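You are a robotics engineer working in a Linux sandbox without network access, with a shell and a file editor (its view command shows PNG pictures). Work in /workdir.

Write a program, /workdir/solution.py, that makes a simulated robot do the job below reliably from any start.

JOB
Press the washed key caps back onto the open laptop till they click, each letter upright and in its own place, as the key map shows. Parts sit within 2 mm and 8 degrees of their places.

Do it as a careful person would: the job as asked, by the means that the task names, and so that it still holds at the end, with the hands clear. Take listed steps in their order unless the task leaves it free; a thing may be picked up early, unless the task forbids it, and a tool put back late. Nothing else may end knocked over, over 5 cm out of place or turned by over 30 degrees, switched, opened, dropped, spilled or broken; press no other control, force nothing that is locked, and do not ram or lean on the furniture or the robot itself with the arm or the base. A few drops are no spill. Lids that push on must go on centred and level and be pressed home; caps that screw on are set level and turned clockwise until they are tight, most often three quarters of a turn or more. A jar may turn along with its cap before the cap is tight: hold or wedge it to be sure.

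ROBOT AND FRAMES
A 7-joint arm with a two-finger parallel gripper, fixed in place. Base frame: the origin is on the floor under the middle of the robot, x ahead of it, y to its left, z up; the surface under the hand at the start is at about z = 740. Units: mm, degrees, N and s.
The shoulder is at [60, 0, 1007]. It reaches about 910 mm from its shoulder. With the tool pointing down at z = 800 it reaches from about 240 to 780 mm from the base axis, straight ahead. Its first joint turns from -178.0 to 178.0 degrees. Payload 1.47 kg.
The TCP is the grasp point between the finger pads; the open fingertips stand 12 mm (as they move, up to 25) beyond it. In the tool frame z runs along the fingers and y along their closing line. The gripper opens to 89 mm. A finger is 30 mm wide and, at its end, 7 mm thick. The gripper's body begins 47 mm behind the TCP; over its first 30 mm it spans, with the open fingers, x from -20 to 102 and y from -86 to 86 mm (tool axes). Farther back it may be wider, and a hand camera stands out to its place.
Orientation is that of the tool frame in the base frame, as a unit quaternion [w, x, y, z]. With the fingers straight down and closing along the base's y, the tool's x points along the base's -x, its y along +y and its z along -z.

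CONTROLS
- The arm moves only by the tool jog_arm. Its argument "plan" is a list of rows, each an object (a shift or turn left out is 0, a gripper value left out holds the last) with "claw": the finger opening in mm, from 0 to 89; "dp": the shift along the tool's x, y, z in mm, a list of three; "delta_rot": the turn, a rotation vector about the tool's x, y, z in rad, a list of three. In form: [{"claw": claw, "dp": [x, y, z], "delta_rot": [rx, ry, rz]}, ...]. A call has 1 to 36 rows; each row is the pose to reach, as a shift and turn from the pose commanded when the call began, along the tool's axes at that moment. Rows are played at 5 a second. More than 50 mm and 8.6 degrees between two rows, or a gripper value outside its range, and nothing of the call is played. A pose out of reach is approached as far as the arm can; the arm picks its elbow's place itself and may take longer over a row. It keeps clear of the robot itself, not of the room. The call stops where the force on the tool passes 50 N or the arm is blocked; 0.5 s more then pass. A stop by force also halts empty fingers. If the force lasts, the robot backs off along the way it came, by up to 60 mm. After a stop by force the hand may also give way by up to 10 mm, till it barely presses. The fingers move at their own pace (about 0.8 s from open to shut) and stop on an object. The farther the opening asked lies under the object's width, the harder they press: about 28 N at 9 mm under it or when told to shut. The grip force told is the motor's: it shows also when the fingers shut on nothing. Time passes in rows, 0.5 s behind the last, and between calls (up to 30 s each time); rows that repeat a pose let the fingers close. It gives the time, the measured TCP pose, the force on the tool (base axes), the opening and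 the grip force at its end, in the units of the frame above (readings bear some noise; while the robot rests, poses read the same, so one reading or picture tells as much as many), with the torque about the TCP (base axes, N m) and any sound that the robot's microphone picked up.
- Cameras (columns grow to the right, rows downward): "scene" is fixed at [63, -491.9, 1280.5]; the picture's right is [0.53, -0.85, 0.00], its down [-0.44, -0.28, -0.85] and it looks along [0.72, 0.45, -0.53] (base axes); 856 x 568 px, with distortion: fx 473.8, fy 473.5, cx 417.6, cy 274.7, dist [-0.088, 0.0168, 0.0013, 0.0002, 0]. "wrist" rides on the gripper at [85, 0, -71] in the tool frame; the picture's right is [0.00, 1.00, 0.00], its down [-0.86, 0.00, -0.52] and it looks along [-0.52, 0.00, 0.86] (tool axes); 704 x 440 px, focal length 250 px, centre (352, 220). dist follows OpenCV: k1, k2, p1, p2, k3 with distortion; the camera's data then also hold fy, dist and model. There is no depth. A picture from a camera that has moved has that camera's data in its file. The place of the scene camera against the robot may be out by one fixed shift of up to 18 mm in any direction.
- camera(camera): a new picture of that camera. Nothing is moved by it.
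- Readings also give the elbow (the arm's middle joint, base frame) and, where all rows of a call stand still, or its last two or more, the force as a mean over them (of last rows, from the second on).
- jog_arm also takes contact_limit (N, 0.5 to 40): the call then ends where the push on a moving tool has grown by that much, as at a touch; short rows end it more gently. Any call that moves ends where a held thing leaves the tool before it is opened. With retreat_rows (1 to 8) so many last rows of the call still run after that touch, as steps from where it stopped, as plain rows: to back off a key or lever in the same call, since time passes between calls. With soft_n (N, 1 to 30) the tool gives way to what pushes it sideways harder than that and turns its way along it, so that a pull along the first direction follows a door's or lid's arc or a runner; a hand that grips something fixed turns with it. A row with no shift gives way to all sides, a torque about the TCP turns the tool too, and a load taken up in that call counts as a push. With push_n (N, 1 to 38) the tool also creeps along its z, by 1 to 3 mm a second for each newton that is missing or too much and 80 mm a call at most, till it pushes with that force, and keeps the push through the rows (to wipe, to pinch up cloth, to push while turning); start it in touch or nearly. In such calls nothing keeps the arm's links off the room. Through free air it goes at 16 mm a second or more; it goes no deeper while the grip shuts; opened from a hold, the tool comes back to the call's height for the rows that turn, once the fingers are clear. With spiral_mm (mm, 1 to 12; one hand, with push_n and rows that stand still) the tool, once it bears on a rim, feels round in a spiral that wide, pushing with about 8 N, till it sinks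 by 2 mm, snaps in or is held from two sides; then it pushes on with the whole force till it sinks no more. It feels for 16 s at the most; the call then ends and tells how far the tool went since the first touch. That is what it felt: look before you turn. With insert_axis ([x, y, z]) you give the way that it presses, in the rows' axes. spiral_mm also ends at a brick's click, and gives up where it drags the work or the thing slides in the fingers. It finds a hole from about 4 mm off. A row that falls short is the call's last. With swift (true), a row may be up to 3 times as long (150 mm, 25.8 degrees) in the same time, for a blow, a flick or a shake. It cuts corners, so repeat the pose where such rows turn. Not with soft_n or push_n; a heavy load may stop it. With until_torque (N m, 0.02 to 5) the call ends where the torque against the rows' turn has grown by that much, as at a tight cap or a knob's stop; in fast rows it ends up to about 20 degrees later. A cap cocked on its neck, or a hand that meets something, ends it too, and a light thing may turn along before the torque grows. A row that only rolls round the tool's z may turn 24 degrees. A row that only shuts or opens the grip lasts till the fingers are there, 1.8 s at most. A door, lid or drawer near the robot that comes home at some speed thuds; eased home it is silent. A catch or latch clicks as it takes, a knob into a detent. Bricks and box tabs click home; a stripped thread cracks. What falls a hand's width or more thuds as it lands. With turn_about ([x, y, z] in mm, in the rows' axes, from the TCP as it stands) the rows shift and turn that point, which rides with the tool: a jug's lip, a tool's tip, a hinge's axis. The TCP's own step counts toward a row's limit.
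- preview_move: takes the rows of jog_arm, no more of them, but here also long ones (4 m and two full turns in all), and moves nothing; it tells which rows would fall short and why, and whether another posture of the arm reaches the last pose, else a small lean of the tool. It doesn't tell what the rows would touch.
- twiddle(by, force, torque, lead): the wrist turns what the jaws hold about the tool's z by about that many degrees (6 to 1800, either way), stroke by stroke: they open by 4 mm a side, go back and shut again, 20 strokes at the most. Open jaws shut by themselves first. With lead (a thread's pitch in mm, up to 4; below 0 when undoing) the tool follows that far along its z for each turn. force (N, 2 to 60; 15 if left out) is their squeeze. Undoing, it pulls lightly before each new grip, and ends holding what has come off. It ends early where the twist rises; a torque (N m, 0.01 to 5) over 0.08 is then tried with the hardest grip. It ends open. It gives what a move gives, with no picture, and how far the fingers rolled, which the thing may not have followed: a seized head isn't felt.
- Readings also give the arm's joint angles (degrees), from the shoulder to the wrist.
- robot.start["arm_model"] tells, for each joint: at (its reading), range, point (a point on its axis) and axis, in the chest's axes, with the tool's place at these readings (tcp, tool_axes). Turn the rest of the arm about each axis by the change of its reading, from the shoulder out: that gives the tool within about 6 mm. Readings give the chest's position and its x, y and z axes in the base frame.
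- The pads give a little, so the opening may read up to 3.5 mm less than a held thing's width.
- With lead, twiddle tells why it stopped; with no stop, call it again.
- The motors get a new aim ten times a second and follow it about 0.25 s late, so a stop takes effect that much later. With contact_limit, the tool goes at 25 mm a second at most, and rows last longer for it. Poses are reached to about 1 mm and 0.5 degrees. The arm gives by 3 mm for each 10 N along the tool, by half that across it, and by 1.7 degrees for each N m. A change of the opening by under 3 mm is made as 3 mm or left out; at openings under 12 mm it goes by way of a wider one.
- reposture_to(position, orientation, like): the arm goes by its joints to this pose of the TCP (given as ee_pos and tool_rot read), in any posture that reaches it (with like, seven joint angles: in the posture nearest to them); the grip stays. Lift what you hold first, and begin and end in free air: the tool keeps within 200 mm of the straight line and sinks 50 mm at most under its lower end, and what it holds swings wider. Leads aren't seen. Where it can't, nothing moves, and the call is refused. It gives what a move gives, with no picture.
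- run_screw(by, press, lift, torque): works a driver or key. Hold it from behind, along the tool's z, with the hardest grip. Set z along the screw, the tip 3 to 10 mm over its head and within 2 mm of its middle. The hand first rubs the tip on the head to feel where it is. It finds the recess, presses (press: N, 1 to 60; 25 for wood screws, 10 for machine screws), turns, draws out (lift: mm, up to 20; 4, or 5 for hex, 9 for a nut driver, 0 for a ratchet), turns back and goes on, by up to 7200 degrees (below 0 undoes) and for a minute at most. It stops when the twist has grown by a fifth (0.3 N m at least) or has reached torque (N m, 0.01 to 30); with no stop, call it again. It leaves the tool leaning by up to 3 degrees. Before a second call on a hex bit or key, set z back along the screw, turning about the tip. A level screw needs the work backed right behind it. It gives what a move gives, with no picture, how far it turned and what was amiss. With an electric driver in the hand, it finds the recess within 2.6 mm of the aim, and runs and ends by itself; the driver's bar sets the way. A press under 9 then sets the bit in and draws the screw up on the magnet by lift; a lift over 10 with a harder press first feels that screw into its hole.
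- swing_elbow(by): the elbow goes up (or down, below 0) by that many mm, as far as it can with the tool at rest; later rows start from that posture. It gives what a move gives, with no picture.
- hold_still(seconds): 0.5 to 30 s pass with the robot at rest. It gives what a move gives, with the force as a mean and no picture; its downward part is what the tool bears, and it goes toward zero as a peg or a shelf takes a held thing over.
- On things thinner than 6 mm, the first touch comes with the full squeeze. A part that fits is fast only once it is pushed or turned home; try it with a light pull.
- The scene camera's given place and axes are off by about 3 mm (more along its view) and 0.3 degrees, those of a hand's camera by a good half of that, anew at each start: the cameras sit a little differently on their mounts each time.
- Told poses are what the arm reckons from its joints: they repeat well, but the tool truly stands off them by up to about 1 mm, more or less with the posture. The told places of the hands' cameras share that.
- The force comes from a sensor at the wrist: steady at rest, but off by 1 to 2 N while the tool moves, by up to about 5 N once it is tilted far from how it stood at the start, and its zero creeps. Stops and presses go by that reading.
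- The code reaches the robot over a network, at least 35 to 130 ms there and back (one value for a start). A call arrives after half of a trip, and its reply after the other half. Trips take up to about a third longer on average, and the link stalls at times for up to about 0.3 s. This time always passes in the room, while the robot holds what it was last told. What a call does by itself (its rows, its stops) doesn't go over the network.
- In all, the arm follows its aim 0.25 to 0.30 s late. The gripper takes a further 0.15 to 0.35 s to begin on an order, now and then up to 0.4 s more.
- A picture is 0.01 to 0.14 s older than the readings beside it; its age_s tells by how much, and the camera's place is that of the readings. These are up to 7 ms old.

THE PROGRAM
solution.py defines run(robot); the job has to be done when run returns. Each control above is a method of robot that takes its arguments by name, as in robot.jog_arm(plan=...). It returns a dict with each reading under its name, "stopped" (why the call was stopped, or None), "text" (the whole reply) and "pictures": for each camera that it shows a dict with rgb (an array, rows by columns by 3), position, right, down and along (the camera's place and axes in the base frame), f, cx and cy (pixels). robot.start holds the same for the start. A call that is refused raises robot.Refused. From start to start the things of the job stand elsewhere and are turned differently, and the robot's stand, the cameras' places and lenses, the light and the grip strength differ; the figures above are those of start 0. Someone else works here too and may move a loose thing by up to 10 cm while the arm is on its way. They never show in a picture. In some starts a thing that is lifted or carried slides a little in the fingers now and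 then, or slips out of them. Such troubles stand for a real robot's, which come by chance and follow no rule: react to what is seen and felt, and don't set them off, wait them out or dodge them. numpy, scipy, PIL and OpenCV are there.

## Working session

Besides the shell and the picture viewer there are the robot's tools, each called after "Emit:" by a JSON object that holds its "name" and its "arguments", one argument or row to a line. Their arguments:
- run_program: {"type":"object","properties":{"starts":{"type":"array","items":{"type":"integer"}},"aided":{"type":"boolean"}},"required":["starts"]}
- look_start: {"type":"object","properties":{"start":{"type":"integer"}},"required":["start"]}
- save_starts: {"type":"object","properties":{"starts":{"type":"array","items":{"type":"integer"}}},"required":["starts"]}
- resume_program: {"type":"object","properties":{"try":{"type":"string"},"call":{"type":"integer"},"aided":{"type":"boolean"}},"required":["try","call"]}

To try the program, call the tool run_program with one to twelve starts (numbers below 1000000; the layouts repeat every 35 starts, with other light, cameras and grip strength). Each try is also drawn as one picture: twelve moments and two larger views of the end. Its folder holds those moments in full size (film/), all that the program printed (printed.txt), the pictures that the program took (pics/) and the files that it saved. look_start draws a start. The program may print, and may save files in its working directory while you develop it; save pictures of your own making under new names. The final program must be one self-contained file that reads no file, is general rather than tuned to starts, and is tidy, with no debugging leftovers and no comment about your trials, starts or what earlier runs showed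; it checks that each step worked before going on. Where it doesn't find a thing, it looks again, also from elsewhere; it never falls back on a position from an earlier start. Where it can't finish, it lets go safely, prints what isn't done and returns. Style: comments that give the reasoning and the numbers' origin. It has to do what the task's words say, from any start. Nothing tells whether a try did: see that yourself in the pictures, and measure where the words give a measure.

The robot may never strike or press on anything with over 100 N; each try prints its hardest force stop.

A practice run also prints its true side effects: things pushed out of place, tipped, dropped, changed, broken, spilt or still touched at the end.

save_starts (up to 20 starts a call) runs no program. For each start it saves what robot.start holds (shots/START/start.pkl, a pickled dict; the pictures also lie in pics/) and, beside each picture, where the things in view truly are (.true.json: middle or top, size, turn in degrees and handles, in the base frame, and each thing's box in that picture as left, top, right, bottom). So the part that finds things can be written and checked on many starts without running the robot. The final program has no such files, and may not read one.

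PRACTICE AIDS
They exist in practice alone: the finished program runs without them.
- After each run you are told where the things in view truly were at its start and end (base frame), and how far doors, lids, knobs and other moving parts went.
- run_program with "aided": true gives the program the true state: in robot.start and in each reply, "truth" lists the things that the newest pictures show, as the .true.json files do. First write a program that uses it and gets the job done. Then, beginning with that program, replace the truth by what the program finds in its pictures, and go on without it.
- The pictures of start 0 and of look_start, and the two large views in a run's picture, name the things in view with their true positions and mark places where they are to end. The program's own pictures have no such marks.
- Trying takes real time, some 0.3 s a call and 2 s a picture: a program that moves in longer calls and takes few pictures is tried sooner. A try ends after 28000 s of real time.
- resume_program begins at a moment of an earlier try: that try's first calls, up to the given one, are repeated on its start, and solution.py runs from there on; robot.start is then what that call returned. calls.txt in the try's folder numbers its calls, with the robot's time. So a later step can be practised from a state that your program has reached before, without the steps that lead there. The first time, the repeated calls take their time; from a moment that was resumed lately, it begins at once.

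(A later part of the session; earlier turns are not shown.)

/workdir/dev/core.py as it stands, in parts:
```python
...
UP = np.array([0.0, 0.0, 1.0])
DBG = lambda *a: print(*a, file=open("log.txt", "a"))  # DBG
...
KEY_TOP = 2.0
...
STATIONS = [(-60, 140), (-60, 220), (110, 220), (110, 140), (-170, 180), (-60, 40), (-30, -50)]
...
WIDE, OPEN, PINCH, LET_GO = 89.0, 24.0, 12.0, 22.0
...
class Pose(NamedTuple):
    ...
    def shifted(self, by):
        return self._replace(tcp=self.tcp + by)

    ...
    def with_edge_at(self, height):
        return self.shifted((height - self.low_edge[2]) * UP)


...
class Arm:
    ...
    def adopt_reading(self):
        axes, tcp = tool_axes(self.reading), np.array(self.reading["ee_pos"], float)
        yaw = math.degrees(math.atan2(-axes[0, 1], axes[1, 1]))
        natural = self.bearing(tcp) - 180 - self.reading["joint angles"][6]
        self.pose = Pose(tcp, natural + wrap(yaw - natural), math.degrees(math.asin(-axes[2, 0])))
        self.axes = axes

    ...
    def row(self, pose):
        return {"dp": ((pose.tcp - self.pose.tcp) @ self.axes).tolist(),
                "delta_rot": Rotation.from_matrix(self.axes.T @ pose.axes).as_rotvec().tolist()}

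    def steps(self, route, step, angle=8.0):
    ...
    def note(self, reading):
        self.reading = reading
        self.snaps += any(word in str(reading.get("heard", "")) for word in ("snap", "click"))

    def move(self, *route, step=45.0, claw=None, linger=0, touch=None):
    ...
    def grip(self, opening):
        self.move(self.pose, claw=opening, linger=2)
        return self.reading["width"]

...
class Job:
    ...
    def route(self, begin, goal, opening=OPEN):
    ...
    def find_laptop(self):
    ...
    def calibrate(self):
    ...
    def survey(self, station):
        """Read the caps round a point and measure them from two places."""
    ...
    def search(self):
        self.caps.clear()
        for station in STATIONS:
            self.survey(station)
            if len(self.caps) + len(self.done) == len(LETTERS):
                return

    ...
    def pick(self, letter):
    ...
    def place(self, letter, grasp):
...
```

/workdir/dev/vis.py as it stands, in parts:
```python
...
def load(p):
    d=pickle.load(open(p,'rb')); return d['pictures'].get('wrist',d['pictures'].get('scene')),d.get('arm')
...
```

```bash
cd /workdir; cat runs/013_start19/log.txt | cut -c1-220; echo; cat runs/013_start19/printed.txt | tail -30; ls runs/013_start19 | head -30; cat dev/show.py dev/held.py
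```

```text
keyboard 0.6427257657051086 Frame(origin=array([ 611.83501397, -118.66413111,  760.6       ]), yaw=np.float64(-0.1526032468615593))
look 1 5
crosses 15
fit [-0.025, 0.056, 0.537, -0.036, -0.002, 0.0, 0.005, -0.0, -0.0, -0.0] 0.38
touch error 0.36339316966984825 [-0.7, 0.0, 3.0]
elbow [-33.3, 17.8, 25.9, 126.3, -12.8, 38.5, 91.4] [184.9, -55.0, 1272.1] [-0.3  0.2 -0.5]
look 2 17
look 3 22
elbow [-40.8, 17.1, 26.5, 129.0, -11.2, 26.1, -6.3] [174.9, -68.1, 1272.8] [ 0.2  0.1 -0. ]
look 4 27
seen [15, 15, 15]
fit [-0.891, -0.408, -0.0, 0.017, 0.162, 0.688, -0.061, 0.001, 0.002, 0.001] 0.45
Frame(origin=array([631.68092395, -74.96643378, 761.49969975]), yaw=np.float64(0.04536595141266356))
elbow [-43.1, 36.9, 27.0, 96.0, -8.1, 54.1, -105.4] [231.9, -128.1, 1213.0] [-0.2  0.3  0.4]
look 5 32
look 6 34
  read F 0.971 0.962 0.11 [ 24.9 144.5  -0.5] True
  read V 0.971 0.968 0.16 [ 27.4 106.7  -0.9] True
  read G 0.975 0.966 0.1 [ 22.4 182.4  -0.3] True
  read D 0.978 0.984 0.14 [-12.8 104.2  -0.3] True
  read E 0.969 0.971 0.12 [-15.2 142.1  -0.3] True
  read B 0.885 0.591 0.53 [-5.6 41.  13.7] False
  read Z 0.97 0.968 0.14 [-5.290e+01  1.019e+02 -1.000e-01] True
  read Q 0.966 0.964 0.1 [-1.740e+01  1.797e+02 -1.000e-01] True
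  read W 0.96 0.963 0.13 [-55.1 139.7  -0.2] True
  read C 0.955 0.967 0.1 [-57.3 177.5  -0.3] True
  read B 0.89 0.566 0.26 [-135.2   46.1  -13.1] False
  read F 0.971 0.973 0.07 [ 24.7 144.5  -0.4] True
  read D 0.987 0.978 0.17 [-12.8 104.2  -0.3] True
  read Q 0.978 0.969 0.07 [-17.4 179.9  -0.3] True
  read C 0.974 0.96 0.11 [-57.3 177.4  -0.2] True
  read B 0.883 0.607 0.24 [-42.3  32.5 -25.5] False
  read B 0.884 0.887 0.1 [-70.7  80.9 -14.5] True
cap F 0.971 [656.8  69.6 760.4] 93.2
cap V 0.971 [659.1  31.7 760.4] -86.3
cap G 0.975 [654.5 107.7 760.4] 3.2
cap D 0.987 [619.2  29.2 760.4] 3.5
cap E 0.969 [616.8  67.2 760.4] 3.8
cap Z 0.97 [578.9  26.7 760.4] 1.0
cap Q 0.978 [614.5 105.2 760.4] 3.1
cap W 0.96 [576.7  64.8 760.4] 1.0
cap C 0.974 [574.4 102.7 760.4] 94.0
cap B 0.884 [560.9   5.8 747. ] -1.2
elbow [-49.7, 16.1, 42.3, 128.9, 13.6, 42.8, -108.4] [164.1, -67.9, 1277.9] [-0.2 -0.1 -0.3]
look 7 42
look 8 44
  read E 0.981 0.971 0.01 [-15.1 142.3  -0.3] True
  read W 0.98 0.967 0.01 [-55.  140.1  -0. ] True
  read G 0.974 0.966 0.0 [ 2.220e+01  1.826e+02 -1.000e-01] True
  read C 0.972 0.966 0.06 [-57.4 177.7  -0.2] True
  read Q 0.975 0.965 0.07 [-17.5 180.1  -0.2] True
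  read F 0.969 0.856 0.07 [ 24.8 144.8  -0.5] True
  read Q 0.977 0.973 0.02 [-1.760e+01  1.802e+02 -1.000e-01] True
  read C 0.972 0.97 0.04 [-5.730e+01  1.777e+02 -1.000e-01] True
  read B 0.889 0.565 0.29 [-56.4 135.6  11.5] False
cap E 0.981 [616.8  67.  760.4] 4.8
cap W 0.98 [576.8  64.6 760.4] 3.0
elbow [-8.1, 11.4, 10.7, 130.2, 27.8, 41.0, -109.2] [169.0, -6.0, 1283.9] [ 0.2  0.1 -0.2]
look 9 53
look 10 55
  read X 0.972 0.972 0.03 [104.4 149.4  -0.8] True
  read S 0.979 0.969 0.01 [ 62.5 184.7  -0.8] True
  read G 0.975 0.966 0.09 [ 22.6 182.3  -0.7] True
  read A 0.966 0.973 0.08 [102.2 187.3  -0.5] True
  read T 0.969 0.982 0.06 [ 64.8 147.1  -0.4] True
  read F 0.924 0.973 0.03 [ 24.7 144.4  -1.1] True
  read R 0.969 0.976 0.07 [ 67.  108.8  -1.3] True
  read B 0.884 0.878 0.23 [120.8 208.  -15.8] True
  read X 0.975 0.976 0.08 [104.7 149.2  -1.3] True
  read A 0.972 0.968 0.05 [102.1 187.3  -0.7] True
  read T 0.985 0.973 0.03 [ 64.8 146.9  -0.8] True
  read G 0.979 0.97 0.06 [ 22.5 182.4  -0.9] True
  read F 0.965 0.918 0.05 [ 24.7 144.2  -1.2] True
cap X 0.975 [736.2  74.4 760.4] -86.5
cap S 0.979 [694.  109.8 760.4] 6.0
cap G 0.979 [653.9 107.4 760.4] 3.5
cap A 0.972 [733.7 112.3 760.4] 4.2
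cap T 0.985 [696.3  71.9 760.4] 3.3
cap R 0.969 [698.6  34.  760.4] 93.7
cap B 0.884 [752.3 133.1 745.7] 175.6
grasp Q -87 -90 0.0 [  0.75  42.5  -82.36] [  0.77  44.97 -97.51]
look 11 63
hover 0.943 rival 0.752 [-0.08 -0.38  0.  ] -0.2 [11.9, 30.6, -1.2, 105.6, 0.9, 43.6, -83.1]
grip 16.3 16.1 [1.00e-02 3.20e-01 1.86e+01] [-0.1, 0.1, 0.0]
look 12 73
held 0.913 [ 0.02 -0.03  0.  ] 0.1 16.3 [-2.9, 32.5, -5.3, 101.9, 4.0, 45.8, -100.3]
marks 6 [0.19 0.37 0.  ] [0.09 0.21 0.  ]
set False [ 0.61  0.42 -0.1 ] [-0.1, 0.1, 0.2]
look 13 81
marks 6 [0.14 0.29 0.  ] [0.09 0.09 0.  ]
seated Q 0.93 [-0.12 -0.29  0.  ] -0.6
press 9.0 1 [0.21 0.51 0.55] [-0.9, 0.2, 1.3] snap
grasp W -87 -90 0.0 [  0.69  38.04 -85.84] [  0.78  45.29 -99.38]
look 14 91
hover 0.945 rival 0.703 [ 0.03 -0.34  0.  ] 0.0 [8.7, 23.7, -1.6, 116.7, 0.7, 39.5, -86.3]
grip 16.3 16.8 [-1.00e-02 -3.20e-01  1.95e+01] [-0.3, 0.0, 0.2]
look 15 100
held 0.922 [ 0.09 -0.02  0.  ] -1.0 16.3 [-4.3, 32.9, -5.7, 101.3, 4.1, 45.8, -101.9]
marks 7 [0.32 0.65 0.  ] [0.05 0.11 0.  ]
set False [0.28 0.05 0.3 ] [0.0, 0.4, 0.5]
look 16 106
marks 7 [0.36 0.36 0.  ] [0.05 0.12 0.  ]
seated W 0.935 [-0.38 -0.07  0.  ] -0.3
press 9.0 1 [0.6  0.21 0.55] [-1.0, 0.3, 1.8] snap
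grasp E -85 -90 0.0 [  0.75  42.11 -87.96] [   0.78   45.69 -101.22]
look 17 116
hover 0.942 rival 0.815 [-0.03 -0.16  0.  ] -0.8 [7.6, 30.1, -0.8, 106.4, 0.6, 43.5, -88.4]
grip 16.3 16.3 [-0.31 -0.21 19.4 ] [-0.2, 0.2, 0.6]
look 18 126
held 0.912 [ 0.04 -0.08  0.  ] 2.4 16.3 [-6.7, 33.5, -5.2, 100.3, 4.1, 46.3, -103.9]
marks 9 [0.25 0.12 0.  ] [0.05 0.12 0.  ]
set False [-0.31 -0.04  0.  ] [-0.5, 0.2, 0.0]
look 19 133
marks 10 [ 0.01 -0.13  0.  ] [0.49 0.13 0.  ]
seated E 0.939 [-0.02  0.    0.  ] -2.0
press 9.0 1 [0.58 0.11 0.85] [-1.2, 0.8, 1.3] snap
grasp R -86 -180 0.0 [  0.87  52.27 -90.68] [  0.79  46.16 -13.04]
look 20 143
hover 0.919 rival 0.719 [-0.06 -0.35  0.  ] 0.6 [3.6, 44.1, -0.7, 82.4, 0.6, 53.4, -90.9]
grip 16.3 16.8 [ 0.23 -0.37 20.2 ] [-0.4, 0.3, 0.2]
look 21 154
held 0.914 [-0.3  -0.32  0.  ] 1.0 16.3 [5.2, 36.1, -21.4, 98.7, 17.0, 48.2, -23.7]
marks 9 [ 0.1  -0.22  0.  ] [0.1  0.48 0.  ]
set False [-0.24 -0.05  0.  ] [-0.4, 0.4, 0.1]
look 22 163
marks 7 [ 0.06 -0.03  0.  ] [0.21 0.3  0.  ]
seated R 0.943 [ 0.04 -0.26  0.  ] 2.2
press 9.0 1 [ 0.42 -0.03  0.55] [-0.5, 0.3, 1.4] snap
grasp T -177 -180 0.0 [ 0.87 52.41  3.18] [  0.8   46.7  -14.83]
look 23 173
hover 0.948 rival 0.717 [ 0.35 -0.04  0.  ] 1.1 [17.2, 45.5, -14.7, 81.3, 12.9, 54.9, -4.1]
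grip 16.3 16.6 [ 0.06  0.12 19.6 ] [-0.5, 0.1, 0.4]
look 24 184
held 0.907 [-0.35  0.1   0.  ] 2.1 16.3 [1.9, 36.6, -19.7, 97.6, 15.4, 48.4, -24.5]
marks 10 [ 0.06 -0.2   0.  ] [0.1  0.17 0.  ]
set False [-0.52 -0.08  0.3 ] [-0.3, 0.2, 0.6]
look 25 192
marks 9 [0.02 0.01 0.  ] [0.07 0.17 0.  ]
seated T 0.952 [ 0.1 -0.1  0. ] -1.3
press 9.0 1 [ 0.31 -0.03  0.65] [-1.0, 0.1, 1.5] snap
grasp A -176 -180 0.0 [ 0.94 60.3   5.26] [ 0.74 42.98 -8.25]
look 26 203
hover 0.919 rival 0.706 [-0.08  0.26  0.  ] 1.0 [18.1, 55.4, -14.7, 63.9, 13.7, 62.2, -1.0]
grip 16.3 16.7 [-0.18 -0.2  19.7 ] [-0.6, 0.4, 0.5]
TROUBLE A: the arm stopped short (stopped in row 8: the held thing left the tool; the commanded pose is now the measured one)
grasp S -174 -180 0.0 [ 0.88 52.89  3.78] [  0.75  43.3  -10.17]
look 27 216
hover 0.943 rival 0.8 [0.01 0.25 0.  ] -0.2 [19.2, 46.0, -13.0, 80.2, 11.4, 55.3, -2.5]
grip 16.3 16.1 [-0.1   0.38 19.9 ] [-0.2, 0.5, 0.3]
look 28 226
held 0.91 [-0.26 -0.19  0.  ] 0.2 16.3 [7.0, 31.3, -19.0, 106.0, 13.7, 44.8, -19.1]
marks 12 [-0.19 -0.28  0.  ] [0.13 0.32 0.  ]
set False [-0.14  0.21  0.5 ] [-0.8, 0.7, 0.8]
look 29 234
marks 11 [0.01 0.08 0.  ] [0.06 0.17 0.  ]
seated S 0.963 [-0.33 -0.06  0.  ] 0.7
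press 9.0 1 [1.05 0.24 0.65] [-0.7, 0.4, 1.5] snap
grasp D -177 -180 0.0 [ 0.75 42.01 -0.48] [  0.76  43.7  -12.07]
look 30 244
hover 0.931 rival 0.834 [-0.22 -0.37  0.  ] 2.1 [16.5, 31.0, -15.0, 106.3, 10.9, 44.2, -7.8]
grip 16.3 16.8 [-0.25  0.   19.4 ] [-0.4, 0.4, 0.4]
look 31 253
held 0.909 [ 0.02 -0.39  0.  ] 0.6 16.3 [3.2, 31.7, -17.1, 104.9, 12.7, 45.2, -20.5]
marks 11 [ 0.28 -0.34  0.  ] [0.1  0.22 0.  ]
set False [-0.13  0.46 -0.3 ] [-0.6, 0.3, 0.5]
look 32 260
marks 10 [-0.05 -0.15  0.  ] [0.07 0.16 0.  ]
seated D 0.953 [-0.11  0.32  0.  ] -0.7
press 9.0 1 [ 0.13 -0.06  0.75] [-0.7, 0.1, 1.7] snap
grasp F -177 -270 0.0 [ 0.81 46.83  3.48] [ 0.76 44.17 76.06]
look 33 270
hover 0.959 rival 0.786 [-0.01  0.07  0.  ] 1.2 [17.7, 37.8, -13.4, 94.4, 11.0, 49.3, -3.5]
grip 16.3 16.7 [-0.04 -0.34 19.4 ] [-0.2, 0.3, 0.1]
look 34 281
held 0.928 [-0.63 -0.15  0.  ] -0.6 16.3 [16.0, 36.5, -34.4, 103.2, 26.9, 48.4, 58.5]
marks 6 [0.15 0.03 0.  ] [0.05 0.12 0.  ]
set False [ 0.3  -0.34 -0.1 ] [0.1, 0.5, 0.5]
look 35 287
marks 7 [ 0.2  -0.08  0.  ] [0.05 0.15 0.  ]
seated F 0.956 [ 0.21 -0.29  0.  ] 0.8
press 9.0 1 [0.78 0.28 0.75] [-0.3, 0.4, 1.7] snap
grasp G -266 -270 0.0 [ 0.81 47.18 96.7 ] [ 0.77 44.71 74.22]
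look 36 297
hover 0.956 rival 0.82 [0.38 0.03 0.  ] 0.1 [32.8, 41.0, -27.7, 93.4, 22.9, 51.3, 82.8]
grip 16.3 16.5 [-3.40e-01 -1.00e-02  1.96e+01] [-0.2, 0.8, 0.7]
look 37 307
held 0.922 [-0.7   0.22  0.  ] -2.4 16.3 [12.1, 37.0, -32.4, 101.4, 25.3, 49.2, 58.0]
marks 4 [-0.04  0.18  0.  ] [0.04 0.14 0.  ]
set False [-0.42 -0.26 -0.2 ] [-0.1, 0.7, 0.3]
look 38 314
marks 5 [ 0.17 -0.08  0.  ] [0.1  0.15 0.  ]
seated G 0.956 [0.34 0.37 0.  ] -2.5
press 9.0 1 [-0.24 -0.32  0.75] [-0.2, 0.4, 1.4] snap
grasp Z -269 -270 0.0 [ 0.68 37.92 91.95] [ 0.72 41.2  80.46]
look 39 323
hover 0.951 rival 0.728 [ 0.54 -0.11  0.  ] 3.1 [30.9, 27.1, -29.3, 116.1, 19.5, 41.7, 78.7]
grip 16.8 16.9 [-0.5  -0.26 20.2 ] [-0.3, 0.3, 0.4]
look 40 333
held 0.94 [-1.19  0.47  0.  ] 2.2 16.8 [18.4, 30.5, -30.2, 110.8, 21.4, 44.3, 66.1]
marks 13 [ 0.16 -0.06  0.  ] [0.09 0.17 0.  ]
set False [ 0.11 -1.1  -0.4 ] [-0.1, 0.6, 0.9]
look 41 342
marks 13 [ 0.1  -0.08  0.  ] [0.09 0.16 0.  ]
seated Z 0.971 [-0.64  0.31  0.  ] 0.2
press 9.0 1 [ 0.71 -0.2   0.65] [0.2, 0.6, 1.8] snap
grasp X -177 -90 0.0 [ 0.93 59.7   2.79] [   0.72   41.55 -101.51]
look 42 354
hover 0.878 rival 0.644 [-0.19 -0.11  0.  ] -1.0 [11.0, 53.7, -7.8, 65.8, 6.9, 60.7, -0.5]
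grip 16.3 16.3 [-0.15  0.39 19.  ] [-0.6, 0.1, 0.4]
look 43 365
held 0.888 [ 0.28 -0.18  0.  ] -0.6 16.3 [-13.8, 27.1, 2.5, 110.8, -1.9, 42.0, -100.2]
marks 11 [-0.14  0.34  0.  ] [0.17 0.15 0.  ]
set False [ 0.04  0.1  -0.3 ] [-0.4, 0.4, 0.7]
look 44 372
marks 10 [-0.2   0.04  0.  ] [0.13 0.14 0.  ]
seated X 0.931 [ 0.12 -0.81  0.  ] -0.2
press 9.0 1 [0.69 0.19 0.75] [-1.3, 0.4, 1.9] snap
grasp C -86 -180 0.0 [  0.69  38.39 -82.71] [  0.73  41.96 -13.45]
look 45 383
hover 0.912 rival 0.808 [-0.03 -0.05  0.  ] 3.1 [3.2, 24.7, 8.4, 115.6, -5.8, 40.0, -78.7]
grip 16.3 16.9 [ 0.31 -0.33 19.3 ] [-0.3, 0.5, 0.2]
look 46 393
held 0.91 [-0.63 -0.06  0.  ] 3.2 16.3 [-2.9, 28.4, -11.6, 109.3, 8.2, 43.0, -19.3]
marks 14 [ 0.3  -0.18  0.  ] [0.14 0.2  0.  ]
set False [-0.33  0.26 -0.1 ] [-0.8, 0.7, 0.6]
look 47 400
marks 12 [0.18 0.01 0.  ] [0.14 0.16 0.  ]
seated C 0.947 [ 0.33 -0.01  0.  ] 0.6
press 9.0 1 [ 0.12 -0.75  0.55] [-0.4, 0.8, 1.3] snap
grasp V -176 -90 0.0 [ 0.81 46.72 -0.69] [   0.74   42.45 -105.36]
look 48 410
hover 0.9 rival 0.659 [-0.28 -0.23  0.  ] -2.1 [8.9, 36.7, -7.2, 95.5, 5.7, 48.1, -4.3]
grip 16.3 16.2 [-0.17  0.41 19.8 ] [-0.3, 0.6, 0.4]
look 49 422
held 0.919 [ 0.05 -0.62  0.  ] -2.9 16.3 [-21.3, 28.8, 6.4, 108.2, -4.4, 43.3, -102.3]
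marks 13 [0.09 0.02 0.  ] [0.18 0.18 0.  ]
set False [ 0.06 -0.41  0.3 ] [-0.7, 0.3, 0.3]
look 50 431
marks 13 [ 0.06 -0.11  0.  ] [0.17 0.18 0.  ]
seated V 0.948 [-0.19 -0.02  0.  ] -2.4
press 9.0 1 [0.56 0.29 0.35] [-1.2, 0.6, 1.4] snap
grasp B -4 -180 0.0 [   0.97   64.74 -164.67] [  0.75  43.01 -17.24]
look 51 442
hover 0.844 rival 0.807 [ 0.22 -0.33  0.  ] 2.0 [0.3, 64.9, 23.2, 49.9, -22.7, 68.7, -156.2]
grip 7.7 2.6 [ 0.3  -0.17 23.91] [-10.2, -5.8, 27.3]
TROUBLE B: the arm stopped short (stopped in row 1: the held thing left the tool; the commanded pose is now the measured one)
look 52 458
look 53 460
  read A 0.941 0.98 0.05 [ 25.6  71.8 -12.1] True
  read B 0.882 0.51 0.68 [-5.6 40.7 13.2] False
  read B 0.892 0.517 0.13 [-128.1   50.9   -1.5] True
  read B 0.883 0.891 0.12 [-71.4  80.4 -14.9] True
  read A 0.946 0.975 0.14 [ 27.1  71.2 -14.4] True
cap A 0.946 [658.7  -3.8 747.1] 0.3
cap B 0.883 [560.2   5.4 746.6] -1.9
grasp A -90 -90 0.0 [  0.81  45.07 -90.64] [  0.74  42.98 -98.25]
look 54 466
hover 0.916 rival 0.717 [0.21 0.57 0.  ] 0.5 [-10.5, 38.9, 12.0, 95.4, -10.2, 46.8, -84.2]
met 4.16224831512136
TROUBLE A: the fingers met something beside the cap
grasp B -92 -90 0.0 [  0.65  34.24 -87.53] [   0.75   43.01 -107.24]
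look 55 474
hover 0.897 rival 0.863 [0.62 0.55 0.  ] 3.5 [-12.5, 23.0, 13.2, 121.8, -8.9, 35.7, -80.9]
met 5.826266167498716
TROUBLE B: the fingers met something beside the cap
look 56 482
look 57 485
  read A 0.947 0.983 0.01 [ 26.2  71.6 -12.8] True
  read B 0.891 0.531 0.01 [-129.8   51.1   -1.1] True
  read B 0.882 0.608 0.04 [-0.8 50.6 10.8] True
  read B 0.882 0.602 0.01 [-41.7  42.4 -21.9] False
cap A 0.947 [657.8  -3.4 748.7] 1.1
look 58 490
look 59 492
  read B 0.887 0.883 0.07 [-77.4 196.2 -14.6] True
cap B 0.887 [554.1 121.2 746.9] -88.8
grasp A -89 -90 0.0 [  0.8   45.12 -91.42] [  0.74  42.98 -98.25]
look 60 497
hover 0.915 rival 0.718 [1.16 0.9  0.  ] 0.8 [-10.9, 37.8, 12.4, 96.4, -10.5, 46.6, -84.7]
met 2.7089867168641604
TROUBLE A: the fingers met something beside the cap
grasp B -179 -90 0.0 [ 0.67 35.09 12.56] [   0.75   43.01 -107.24]
look 61 509
hover 0.6 rival 0.575 [1.39 1.49 0.  ] 8.0 [13.9, 23.4, -0.1, 119.7, -0.4, 36.8, 13.2]
TROUBLE B: the cap is not where it was
look 62 516
look 63 518
  read A 0.938 0.983 0.15 [ 26.5  71.5 -13.2] True
  read B 0.885 0.491 0.36 [-139.8   38.7  -27. ] False
  read B 0.887 0.898 0.04 [-71.5  81.3 -15.7] True
  read A 0.95 0.975 0.04 [ 27.8  70.9 -15.1] True
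  read B 0.893 0.89 0.22 [-71.4  81.6 -14.5] True
cap A 0.95 [659.4  -4.1 746.4] 2.1
cap B 0.893 [560.2   6.5 747. ] 0.9
grasp A -88 -90 0.0 [  0.81  45.08 -92.51] [  0.74  42.98 -98.25]
look 64 524
hover 0.916 rival 0.709 [-0.19  0.09  0.  ] -0.1 [-9.0, 38.5, 10.2, 95.6, -8.6, 46.5, -87.0]
met 4.872795729751147
TROUBLE A: the fingers met something beside the cap
grasp B -89 -90 0.0 [  0.65  34.29 -90.16] [   0.75   43.01 -107.24]
TROUBLE B: the arm stopped short (stopped in row 5: the force on the tool passed its limit at 50 N (the readings are from after the stop); the commanded pose is now the measured one)
look 65 537
marks 15 [-0.14 -0.1   0.  ] [0.15 0.2  0.  ]
seated Q 0.962 [-0.03  0.34  0.  ] -3.0
seated W 0.962 [-0.    0.32  0.  ] 0.4
seated E 0.952 [-0.02  0.16  0.  ] 0.7
seated R 0.957 [0.03 0.1  0.  ] 0.4
seated T 0.975 [-0.06 -0.02  0.  ] -1.3
seated A 0.755 [-3.14 -3.79  0.  ] -3.4
seated S 0.964 [-0.05  0.01  0.  ] 0.6
seated D 0.968 [-0.26  0.36  0.  ] -2.4
seated F 0.958 [ 0.15 -0.09  0.  ] -1.0
seated G 0.969 [0.07 0.06 0.  ] -0.6
seated Z 0.976 [-0.35  0.32  0.  ] 0.5
seated X 0.967 [ 0.05 -0.31  0.  ] 0.2
seated C 0.961 [0.36 0.   0.  ] -0.2
seated V 0.961 [-0.11 -0.37  0.  ] -1.7
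seated B 0.902 [-3.35 -2.91  0.  ] -2.8

A: the arm stopped short (stopped in row 8: the held thing left the tool; the commanded pose is now the measured one)
B: the arm stopped short (stopped in row 1: the held thing left the tool; the commanded pose is now the measured one)
A: the fingers met something beside the cap
B: the fingers met something beside the cap
A: the fingers met something beside the cap
B: the cap is not where it was
A: the fingers met something beside the cap
B: the arm stopped short (stopped in row 5: the force on the tool passed its limit at 50 N (the readings are from after the stop); the commanded pose is now the measured one)
done: QWERTSDFGZXCV 13
calls.txt
film
film.png
log.txt
pics
printed.txt
solution.py
v1.pkl
v10.pkl
v11.pkl
v12.pkl
v13.pkl
v14.pkl
v15.pkl
v16.pkl
v17.pkl
v18.pkl
v19.pkl
v2.pkl
v20.pkl
v21.pkl
v22.pkl
v23.pkl
v24.pkl
v25.pkl
v26.pkl
v27.pkl
v28.pkl
v29.pkl
v3.pkl
import sys,pickle,cv2,numpy as np
run=sys.argv[1]; ids=sys.argv[2:]
ims=[]
for i in ids:
    p,r,m=pickle.load(open(f'runs/{run}/v{i}.pkl','rb')); im=p['rgb'][...,::-1].copy(); cv2.putText(im,str(i),(5,20),0,0.7,(0,255,255),2); ims.append(im)
if len(ims)%2 and len(ims)>1: ims.append(ims[0]*0)
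out=ims[0] if len(ims)==1 else np.vstack([np.hstack(ims[i:i+2]) for i in range(0,len(ims),2)])
if len(ims)==1: out=cv2.resize(out,None,fx=2,fy=2,interpolation=cv2.INTER_CUBIC)
cv2.imwrite('out/show.png',out)
import sys; sys.path.insert(0,'dev')
import pickle,glob,numpy as np
from scipy.spatial.transform import Rotation
run=sys.argv[1]
for i in range(1,400):
    try: p,r,m=pickle.load(open(f'runs/{run}/v{i}.pkl','rb'))
    except FileNotFoundError: break
    if not 14<r['width']<19 or not r.get('truth'): continue
    w,x,y,z=r['tool_rot']; A=Rotation.from_quat([x,y,z,w]).as_matrix()
    for t in r['truth']:
        c=t.get('centre')
        if c is None: continue
        l=(np.array(c)-r['ee_pos'])@A
        if np.linalg.norm(l-[0,0,22])<11: print(i,l.round(1),t['yaw'],t['tilt'])
```

```bash
cd /workdir; python3 dev/show.py 013_start19 51 52 54 55; cp out/show.png out/a.png; python3 dev/show.py 013_start19 62 63 64 65; tail -8 runs/013_start19/calls.txt | cut -c1-300
```

```text
442 529.5 s preview_move
443 531.3 s jog_arm
444 532.5 s jog_arm
445 533.3 s jog_arm
446 533.5 s preview_move
447 535.8 s jog_arm
448 536.9 s hold_still
449 537.0 s camera
```

View /workdir/out/a.png

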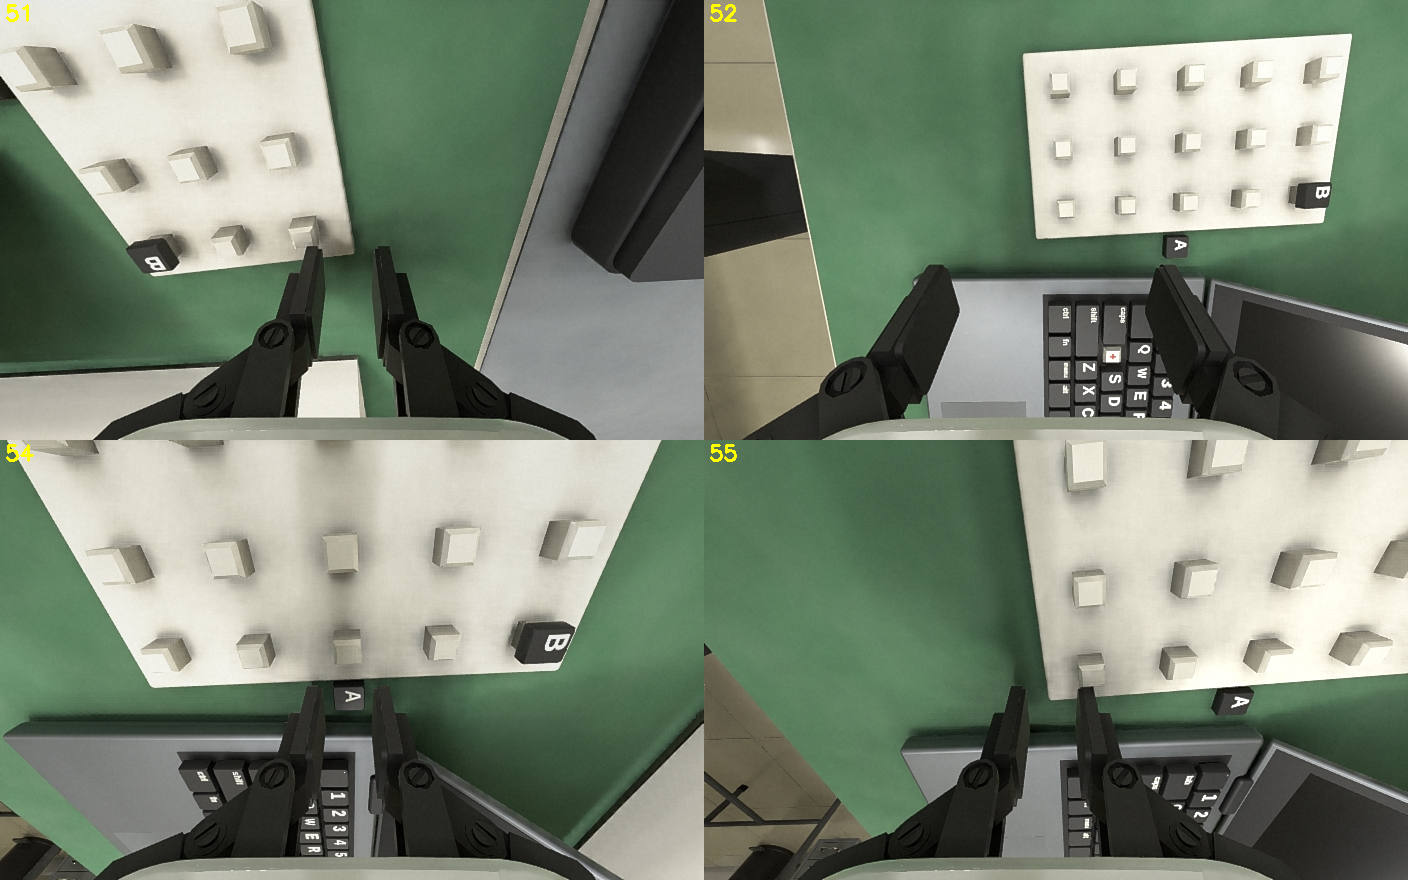

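View /workdir/out/show.png

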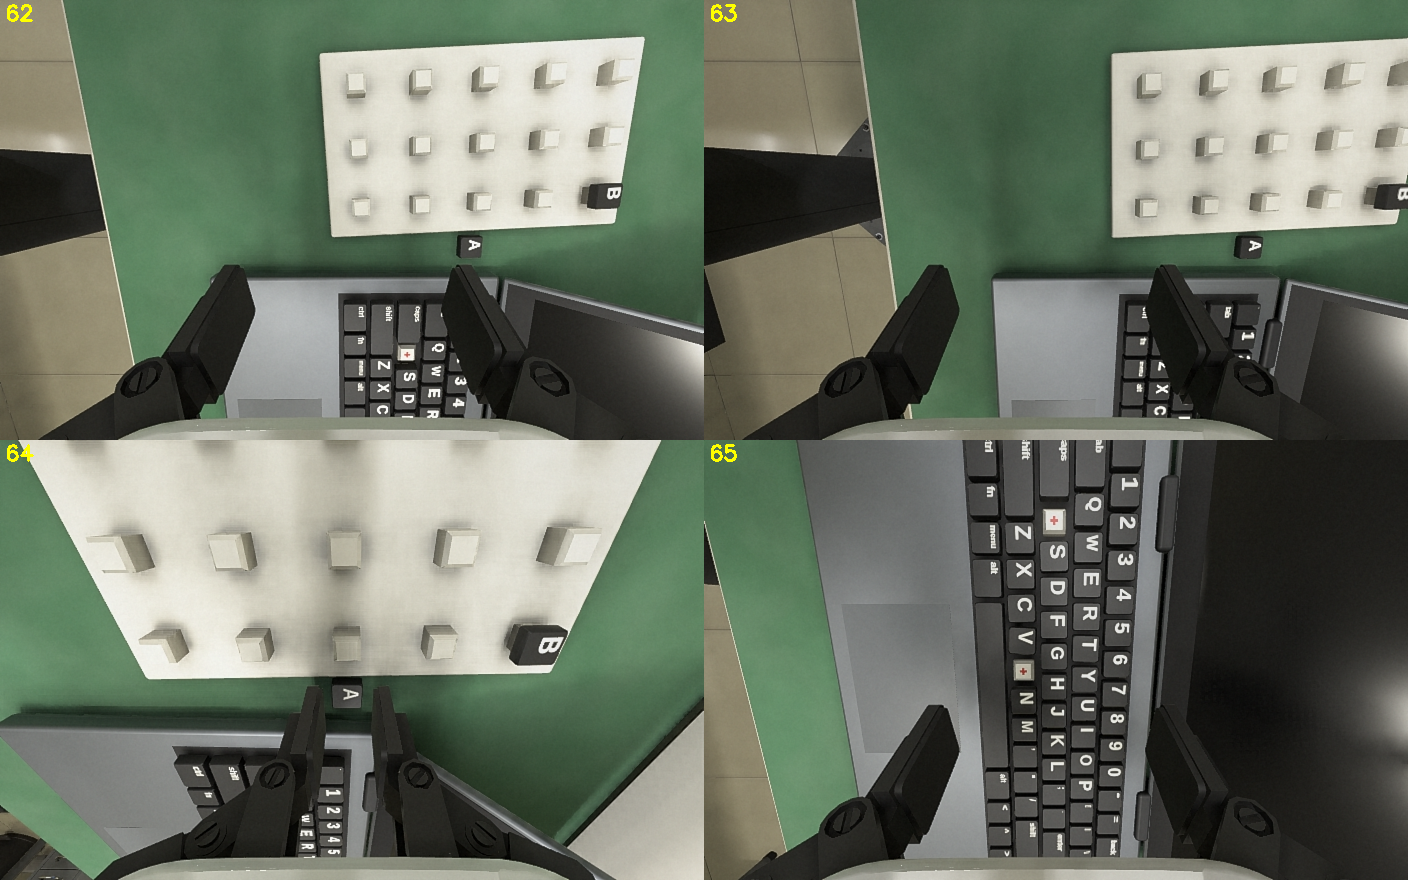

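```bash
cd /workdir; cp dev/core.py dev/core_v2.py; cat > dev/exp_drop.py <<'EOF'


def run(robot):
    global CARRY
    CARRY = 8.0
    job = Job(robot); arm = job.arm
    job.find_laptop(); job.calibrate(); job.search()
    rng = np.random.default_rng(int(abs(job.laptop.origin[0]) * 10))
    for letter in "QAZWSXEDCRFVTGB":
        if letter not in job.caps or job.caps[letter][0] < 0.92: continue
        try:
            grasp = job.pick(letter)
            floor = job.laptop.origin[2] + KEY_TOP + 0.8
            poses = arm.steps(job.route(arm.pose, grasp.place.with_edge_at(floor + 5)), 20.0)
            k = int(rng.integers(0, max(1, int(len(poses) * 0.6))))
            poses = poses[:k + 6]
            plan = [arm.row(p) | ({"claw": 24.0} if i >= k else {}) for i, p in enumerate(poses)]
            arm.note(robot.jog_arm(plan=plan)); arm.adopt_reading()
            arm.move(arm.pose.shifted(25 * UP))
        except Trouble as t:
            DBG("TROUBLE", letter, t); arm.grip(OPEN); arm.move(arm.pose.shifted(25 * UP))
    DBG("SURVEY")
    for st in STATIONS:
        job.survey(st)
    import pickle; pickle.dump((tuple(job.laptop), arm.mount), open("state.pkl", "wb"))
EOF
(sed '/^def run(robot):/,$d' dev/core.py; cat dev/exp_drop.py) > solution.py; python3 -c "import ast;ast.parse(open('solution.py').read())"
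```

```text
(no output)
```

Emit:
{"name": "run_program", "arguments": {
  "starts": [19,11,13,9],
  "aided": true
}}

```text
start 19: the program ran to its end; ended at 305 s after 237 calls; force stops 0; side effects: none; picture: runs/014_start19/film.png
truly, at the start (base frame, mm): key cap middle [615.0, 104.0, 757.0], turned -86.0 degrees; key cap middle [577.0, 64.0, 757.0], turned -86.0 degrees; key cap middle [617.0, 66.0, 757.0], turned -86.0 degrees; key cap middle [699.0, 34.0, 757.0], turned 4.0 degrees; key cap middle [697.0, 72.0, 757.0], turned -86.0 degrees; key cap middle [734.0, 112.0, 757.0], turned -86.0 degrees; key cap middle [694.0, 110.0, 757.0], turned -86.0 degrees; key cap middle [619.0, 29.0, 757.0], turned -86.0 degrees; key cap middle [657.0, 69.0, 757.0], turned 4.0 degrees; key cap middle [654.0, 107.0, 757.0], turned -86.0 degrees; key cap middle [580.0, 26.0, 757.0], turned -86.0 degrees; key cap middle [737.0, 74.0, 757.0], turned -176.0 degrees; key cap middle [575.0, 102.0, 757.0], turned 4.0 degrees; key cap middle [659.0, 31.0, 757.0], turned -176.0 degrees; key cap middle [739.0, 36.0, 757.0], turned -86.0 degrees; open laptop middle [651.0, -175.0, 814.0], turned -90.0 degrees
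truly, at the end (base frame, mm): key cap middle [587.0, 41.0, 749.0], turned -90.0 degrees; key cap middle [613.0, -22.0, 759.0], turned -27.0 degrees; key cap middle [609.0, 13.0, 750.0], turned -99.0 degrees; key cap middle [723.0, 88.0, 749.0], turned -59.0 degrees; key cap middle [656.0, 3.0, 747.0], turned -81.0 degrees; key cap middle [614.0, -12.0, 751.0], turned -76.0 degrees; key cap middle [638.0, -7.0, 749.0], turned -66.0 degrees; key cap middle [640.0, 19.0, 749.0], turned -78.0 degrees; key cap middle [595.0, -11.0, 743.0], turned 138.0 degrees; key cap middle [615.0, 2.0, 753.0], turned -155.0 degrees; key cap middle [580.0, -12.0, 749.0], turned -33.0 degrees; key cap middle [630.0, -32.0, 761.0], turned -177.0 degrees; key cap middle [739.0, 36.0, 757.0], turned -86.0 degrees; open laptop middle [651.0, -175.0, 814.0], turned -90.0 degrees; white drying board middle [657.0, 69.0, 749.0], turned -86.0 degrees; key map middle [956.0, -79.0, 873.0], turned -89.0 degrees

start 11: the program ran to its end; ended at 320 s after 253 calls; force stops 0; side effects: none; picture: runs/014_start11/film.png
truly, at the start (base frame, mm): key cap middle [650.0, 98.0, 757.0], turned -110.0 degrees; key cap middle [600.0, 76.0, 757.0], turned -110.0 degrees; key cap middle [637.0, 63.0, 757.0], turned -110.0 degrees; key cap middle [700.0, 0.0, 757.0], turned -20.0 degrees; key cap middle [713.0, 35.0, 757.0], turned -110.0 degrees; key cap middle [763.0, 57.0, 757.0], turned -110.0 degrees; key cap middle [726.0, 71.0, 757.0], turned -110.0 degrees; key cap middle [624.0, 27.0, 757.0], turned -110.0 degrees; key cap middle [675.0, 49.0, 757.0], turned -20.0 degrees; key cap middle [688.0, 85.0, 757.0], turned -110.0 degrees; key cap middle [587.0,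 41.0, 757.0], turned -110.0 degrees; key cap middle [750.0, 22.0, 757.0], turned 160.0 degrees; key cap middle [613.0, 112.0, 757.0], turned -20.0 degrees; key cap middle [662.0, 13.0, 757.0], turned 160.0 degrees; key cap middle [737.0, -14.0, 757.0], turned -110.0 degrees; open laptop middle [651.0, -225.0, 814.0], turned -90.0 degrees
truly, at the end (base frame, mm): key cap middle [605.0, 19.0, 749.0], turned 158.0 degrees; key cap middle [636.0, -7.0, 749.0], turned -111.0 degrees; key cap middle [594.0, -27.0, 743.0], turned 156.0 degrees; key cap middle [712.0, 34.0, 757.0], turned -111.0 degrees; key cap middle [593.0, -5.0, 748.0], turned 120.0 degrees; key cap middle [728.0, 44.0, 754.0], turned 161.0 degrees; key cap middle [665.0, -46.0, 743.0], turned 132.0 degrees; key cap middle [587.0, 40.0, 757.0], turned -107.0 degrees; key cap middle [727.0, 13.0, 749.0], turned -65.0 degrees; key cap middle [630.0, 98.0, 749.0], turned -43.0 degrees; key cap middle [638.0, -47.0, 747.0], turned 151.0 degrees; key cap middle [620.0, -26.0, 747.0], turned 51.0 degrees; open laptop middle [651.0, -225.0, 814.0], turned -90.0 degrees; white drying board middle [675.0, 49.0, 749.0], turned -110.0 degrees; key map middle [979.0, -152.0, 873.0], turned -90.0 degrees

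start 13: the program ran to its end; ended at 347 s after 261 calls; force stops 0; side effects: none; picture: runs/014_start13/film.png
truly, at the start (base frame, mm): key cap middle [461.0, -32.0, 757.0], turned -81.0 degrees; key cap middle [428.0, -76.0, 757.0], turned -81.0 degrees; key cap middle [467.0, -70.0, 757.0], turned -81.0 degrees; key cap middle [552.0, -94.0, 757.0], turned 9.0 degrees; key cap middle [546.0, -57.0, 757.0], turned -81.0 degrees; key cap middle [579.0, -13.0, 757.0], turned -81.0 degrees; key cap middle [540.0, -19.0, 757.0], turned -81.0 degrees; key cap middle [473.0, -107.0, 757.0], turned -81.0 degrees; key cap middle [507.0, -63.0, 757.0], turned 9.0 degrees; key cap middle [500.0, -26.0, 757.0], turned -81.0 degrees; key cap middle [434.0, -114.0, 757.0], turned -81.0 degrees; key cap middle [586.0, -50.0, 757.0], turned -171.0 degrees; key cap middle [422.0, -39.0, 757.0], turned 9.0 degrees; key cap middle [513.0, -101.0, 757.0], turned -171.0 degrees; key cap middle [592.0, -88.0, 757.0], turned -81.0 degrees; kit tray middle [555.0, 210.0, 757.0], turned -90.0 degrees
truly, at the end (base frame, mm): key cap middle [490.0, -110.0, 749.0], turned -89.0 degrees; key cap middle [451.0, -116.0, 749.0], turned -100.0 degrees; key cap middle [487.0, -105.0, 759.0], turned -81.0 degrees; key cap middle [565.0, -175.0, 757.0], turned -34.0 degrees; key cap middle [551.0, -76.0, 749.0], turned -90.0 degrees; key cap middle [584.0, -35.0, 749.0], turned 101.0 degrees; key cap middle [540.0, -20.0, 757.0], turned -82.0 degrees; key cap middle [472.0, -108.0, 757.0], turned -81.0 degrees; key cap middle [525.0, -142.0, 743.0], turned -23.0 degrees; key cap middle [513.0, -135.0, 746.0], turned 67.0 degrees; key cap middle [477.0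, -164.0, 743.0], turned -88.0 degrees; key cap middle [581.0, -72.0, 749.0], turned -168.0 degrees; key cap middle [432.0, -61.0, 749.0], turned 2.0 degrees; key cap middle [513.0, -100.0, 757.0], turned -172.0 degrees; key cap middle [570.0, -187.0, 765.0], turned -91.0 degrees; open laptop middle [601.0, -325.0, 814.0], turned -90.0 degrees

start 9: the program ran to its end; ended at 339 s after 258 calls; force stops 0; side effects: none; picture: runs/014_start9/film.png
truly, at the start (base frame, mm): key cap middle [579.0, 149.0, 757.0], turned -96.0 degrees; key cap middle [535.0, 116.0, 757.0], turned -96.0 degrees; key cap middle [575.0, 111.0, 757.0], turned -96.0 degrees; key cap middle [650.0, 65.0, 757.0], turned -6.0 degrees; key cap middle [654.0, 102.0, 757.0], turned -96.0 degrees; key cap middle [698.0, 136.0, 757.0], turned -96.0 degrees; key cap middle [658.0, 140.0, 757.0], turned -96.0 degrees; key cap middle [571.0, 73.0, 757.0], turned -96.0 degrees; key cap middle [614.0, 107.0, 757.0], turned -6.0 degrees; key cap middle [619.0, 144.0, 757.0], turned -96.0 degrees; key cap middle [531.0, 78.0, 757.0], turned -96.0 degrees; key cap middle [694.0, 98.0, 757.0], turned 174.0 degrees; key cap middle [539.0, 153.0, 757.0], turned -6.0 degrees; key cap middle [610.0, 69.0, 757.0], turned 174.0 degrees; key cap middle [690.0, 60.0, 757.0], turned -96.0 degrees; kit tray middle [555.0, 360.0, 757.0], turned -90.0 degrees
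truly, at the end (base frame, mm): key cap middle [581.0, 94.0, 753.0], turned 84.0 degrees; key cap middle [546.0, 71.0, 749.0], turned -94.0 degrees; key cap middle [575.0, 112.0, 757.0], turned -96.0 degrees; key cap middle [538.0, 1.0, 743.0], turned -170.0 degrees; key cap middle [638.0, 103.0, 749.0], turned -94.0 degrees; key cap middle [698.0, 136.0, 757.0], turned -99.0 degrees; key cap middle [658.0, 140.0, 757.0], turned -94.0 degrees; key cap middle [562.0, 13.0, 743.0], turned -108.0 degrees; key cap middle [596.0, 16.0, 743.0], turned -34.0 degrees; key cap middle [607.0, 35.0, 743.0], turned -158.0 degrees; key cap middle [535.0, 20.0, 743.0], turned -92.0 degrees; key cap middle [673.0, 94.0, 749.0], turned 19.0 degrees; key cap middle [552.0, 140.0, 749.0], turned 55.0 degrees; key cap middle [634.0, 66.0, 749.0], turned -7.0 degrees; key cap middle [563.0, 14.0, 749.0], turned -92.0 degrees; open laptop middle [601.0, -175.0, 814.0], turned -90.0 degrees
```

```bash
cd /workdir; for s in 19 11 13 9; do echo == $s; grep -n -A3 SURVEY runs/014_start$s/log.txt | cut -c1-100; grep TROUBLE runs/014_start$s/log.txt; done
python3 - <<'EOF'
import pickle,glob,re,numpy as np
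for s in (19,11,13,9):
    L=open(f'runs/014_start{s}/log.txt').read().split('SURVEY')[1]
    ids=[int(x) for x in re.findall(r'look (\d+)',L)]
    seen={}
    for i in ids:
        p,r,m=pickle.load(open(f'runs/014_start{s}/v{i}.pkl','rb'))
        for t in r['truth'] or []:
            if 'cap' in t['name']: seen[tuple(t['centre'])]=t
    print(s,ids)
    for k,t in seen.items(): print('  ',k,t['yaw'],t['tilt'],t.get('foot_top_z'))
print(t)
EOF
```

```text
== 19
137:SURVEY
138-look 25 246
139-look 26 248
140-  read E 0.92 0.763 0.22 [-9.2 67.8 -7.6] True
== 11
148:SURVEY
149-look 26 262
150-look 27 265
151-  read E 0.95 0.976 0.25 [  4.3 118.3  -9.5] True
TROUBLE T the fingers met something beside the cap
== 13
176:SURVEY
177-look 30 285
178-look 31 287
179-  read E 0.977 0.858 0.12 [-92.7 121.1  -0.2] True
TROUBLE D the fingers met something beside the cap
== 9
165:SURVEY
166-look 28 277
167-look 29 279
168-  read E 0.964 0.961 0.17 [ -6.6 187.9  -0.9] True
TROUBLE E the fingers met something beside the cap
19 [25, 26, 27, 28, 29, 30, 31, 32, 33, 34, 35, 36, 37, 38]
   (624.0, -9.0, 743.0) 134.0 180 [740.0, 746.0]
   (587.0, 41.0, 749.0) -90.0 0 [746.0, 752.0]
   (623.0, -8.0, 749.0) -86.0 0 [746.0, 752.0]
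   (613.0, -22.0, 759.0) -27.0 17 [754.0, 764.0]
   (609.0, 13.0, 750.0) -99.0 9 [746.0, 755.0]
   (723.0, 88.0, 749.0) -59.0 0 [746.0, 752.0]
   (656.0, 3.0, 747.0) -81.0 27 [740.0, 753.0]
   (614.0, -12.0, 751.0) -76.0 58 [740.0, 762.0]
   (638.0, -7.0, 749.0) -66.0 112 [740.0, 757.0]
   (640.0, 19.0, 749.0) -78.0 0 [746.0, 752.0]
   (595.0, -11.0, 743.0) 138.0 180 [740.0, 746.0]
   (615.0, 2.0, 753.0) -155.0 110 [744.0, 763.0]
   (580.0, -12.0, 749.0) -33.0 59 [740.0, 757.0]
   (630.0, -32.0, 761.0) -177.0 37 [754.0, 769.0]
   (739.0, 36.0, 757.0) -86.0 0 [754.0, 760.0]
11 [26, 27, 28, 29, 30, 31, 32, 33, 34, 35, 36, 37, 38, 39]
   (641.0, -14.0, 743.0) -103.0 0 [740.0, 746.0]
   (605.0, 19.0, 749.0) 158.0 180 [746.0, 752.0]
   (636.0, -7.0, 749.0) -111.0 0 [746.0, 752.0]
   (594.0, -27.0, 743.0) 156.0 180 [740.0, 746.0]
   (712.0, 34.0, 757.0) -111.0 15 [752.0, 762.0]
   (593.0, -5.0, 748.0) 120.0 90 [740.0, 756.0]
   (728.0, 44.0, 754.0) 161.0 90 [746.0, 762.0]
   (620.0, -41.0, 743.0) -106.0 0 [740.0, 746.0]
   (647.0, -55.0, 743.0) -48.0 0 [740.0, 746.0]
   (665.0, -46.0, 743.0) 132.0 180 [740.0, 746.0]
   (587.0, 40.0, 757.0) -107.0 0 [754.0, 760.0]
   (727.0, 13.0, 749.0) -65.0 180 [746.0, 752.0]
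   (630.0, 98.0, 749.0) -43.0 180 [746.0, 752.0]
   (638.0, -47.0, 747.0) 151.0 152 [740.0, 755.0]
   (620.0, -26.0, 747.0) 51.0 158 [740.0, 753.0]
13 [30, 31, 32, 33, 34, 35, 36, 37, 38, 39, 40, 41, 42, 43]
   (490.0, -110.0, 749.0) -89.0 180 [746.0, 752.0]
   (451.0, -116.0, 749.0) -100.0 180 [746.0, 752.0]
   (487.0, -105.0, 759.0) -81.0 32 [752.0, 766.0]
   (565.0, -175.0, 757.0) -34.0 0 [754.0, 760.0]
   (551.0, -76.0, 749.0) -90.0 0 [746.0, 752.0]
   (584.0, -35.0, 749.0) 101.0 180 [746.0, 752.0]
   (540.0, -20.0, 757.0) -82.0 0 [754.0, 760.0]
   (472.0, -108.0, 757.0) -81.0 0 [754.0, 760.0]
   (525.0, -142.0, 743.0) -23.0 0 [740.0, 746.0]
   (513.0, -135.0, 746.0) 67.0 154 [740.0, 753.0]
   (477.0, -164.0, 743.0) -88.0 0 [740.0, 746.0]
   (581.0, -72.0, 749.0) -168.0 0 [746.0, 752.0]
   (432.0, -61.0, 749.0) 2.0 0 [746.0, 752.0]
   (513.0, -100.0, 757.0) -172.0 0 [754.0, 760.0]
   (570.0, -187.0, 765.0) -91.0 17 [760.0, 771.0]
9 [28, 29, 30, 31, 32, 33, 34, 35, 36, 37, 38, 39, 40, 41]
   (581.0, 94.0, 753.0) 84.0 149 [746.0, 760.0]
   (546.0, 71.0, 749.0) -94.0 0 [746.0, 752.0]
   (575.0, 112.0, 757.0) -96.0 0 [754.0, 760.0]
   (538.0, 1.0, 743.0) -170.0 180 [740.0, 746.0]
   (638.0, 103.0, 749.0) -94.0 0 [746.0, 752.0]
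   (698.0, 136.0, 757.0) -99.0 0 [754.0, 760.0]
   (658.0, 140.0, 757.0) -94.0 0 [754.0, 760.0]
   (562.0, 13.0, 743.0) -108.0 0 [740.0, 746.0]
   (596.0, 16.0, 743.0) -34.0 0 [740.0, 746.0]
   (607.0, 35.0, 743.0) -158.0 0 [740.0, 746.0]
   (535.0, 20.0, 743.0) -92.0 0 [740.0, 746.0]
   (673.0, 94.0, 749.0) 19.0 180 [746.0, 752.0]
   (552.0, 140.0, 749.0) 55.0 0 [746.0, 752.0]
   (634.0, 66.0, 749.0) -7.0 180 [746.0, 752.0]
   (563.0, 14.0, 749.0) -92.0 0 [746.0, 752.0]
{'name': 'key cap', 'centre': [563.0, 14.0, 749.0], 'size': [16.0, 16.0, 6.0], 'yaw': -92.0, 'tilt': 0, 'foot_top_z': [746.0, 752.0]}
```

```bash
cd /workdir; python3 dev/show.py 014_start11 26; cp out/show.png out/a.png; python3 dev/show.py 014_start13 30
```

```text
(no output)
```

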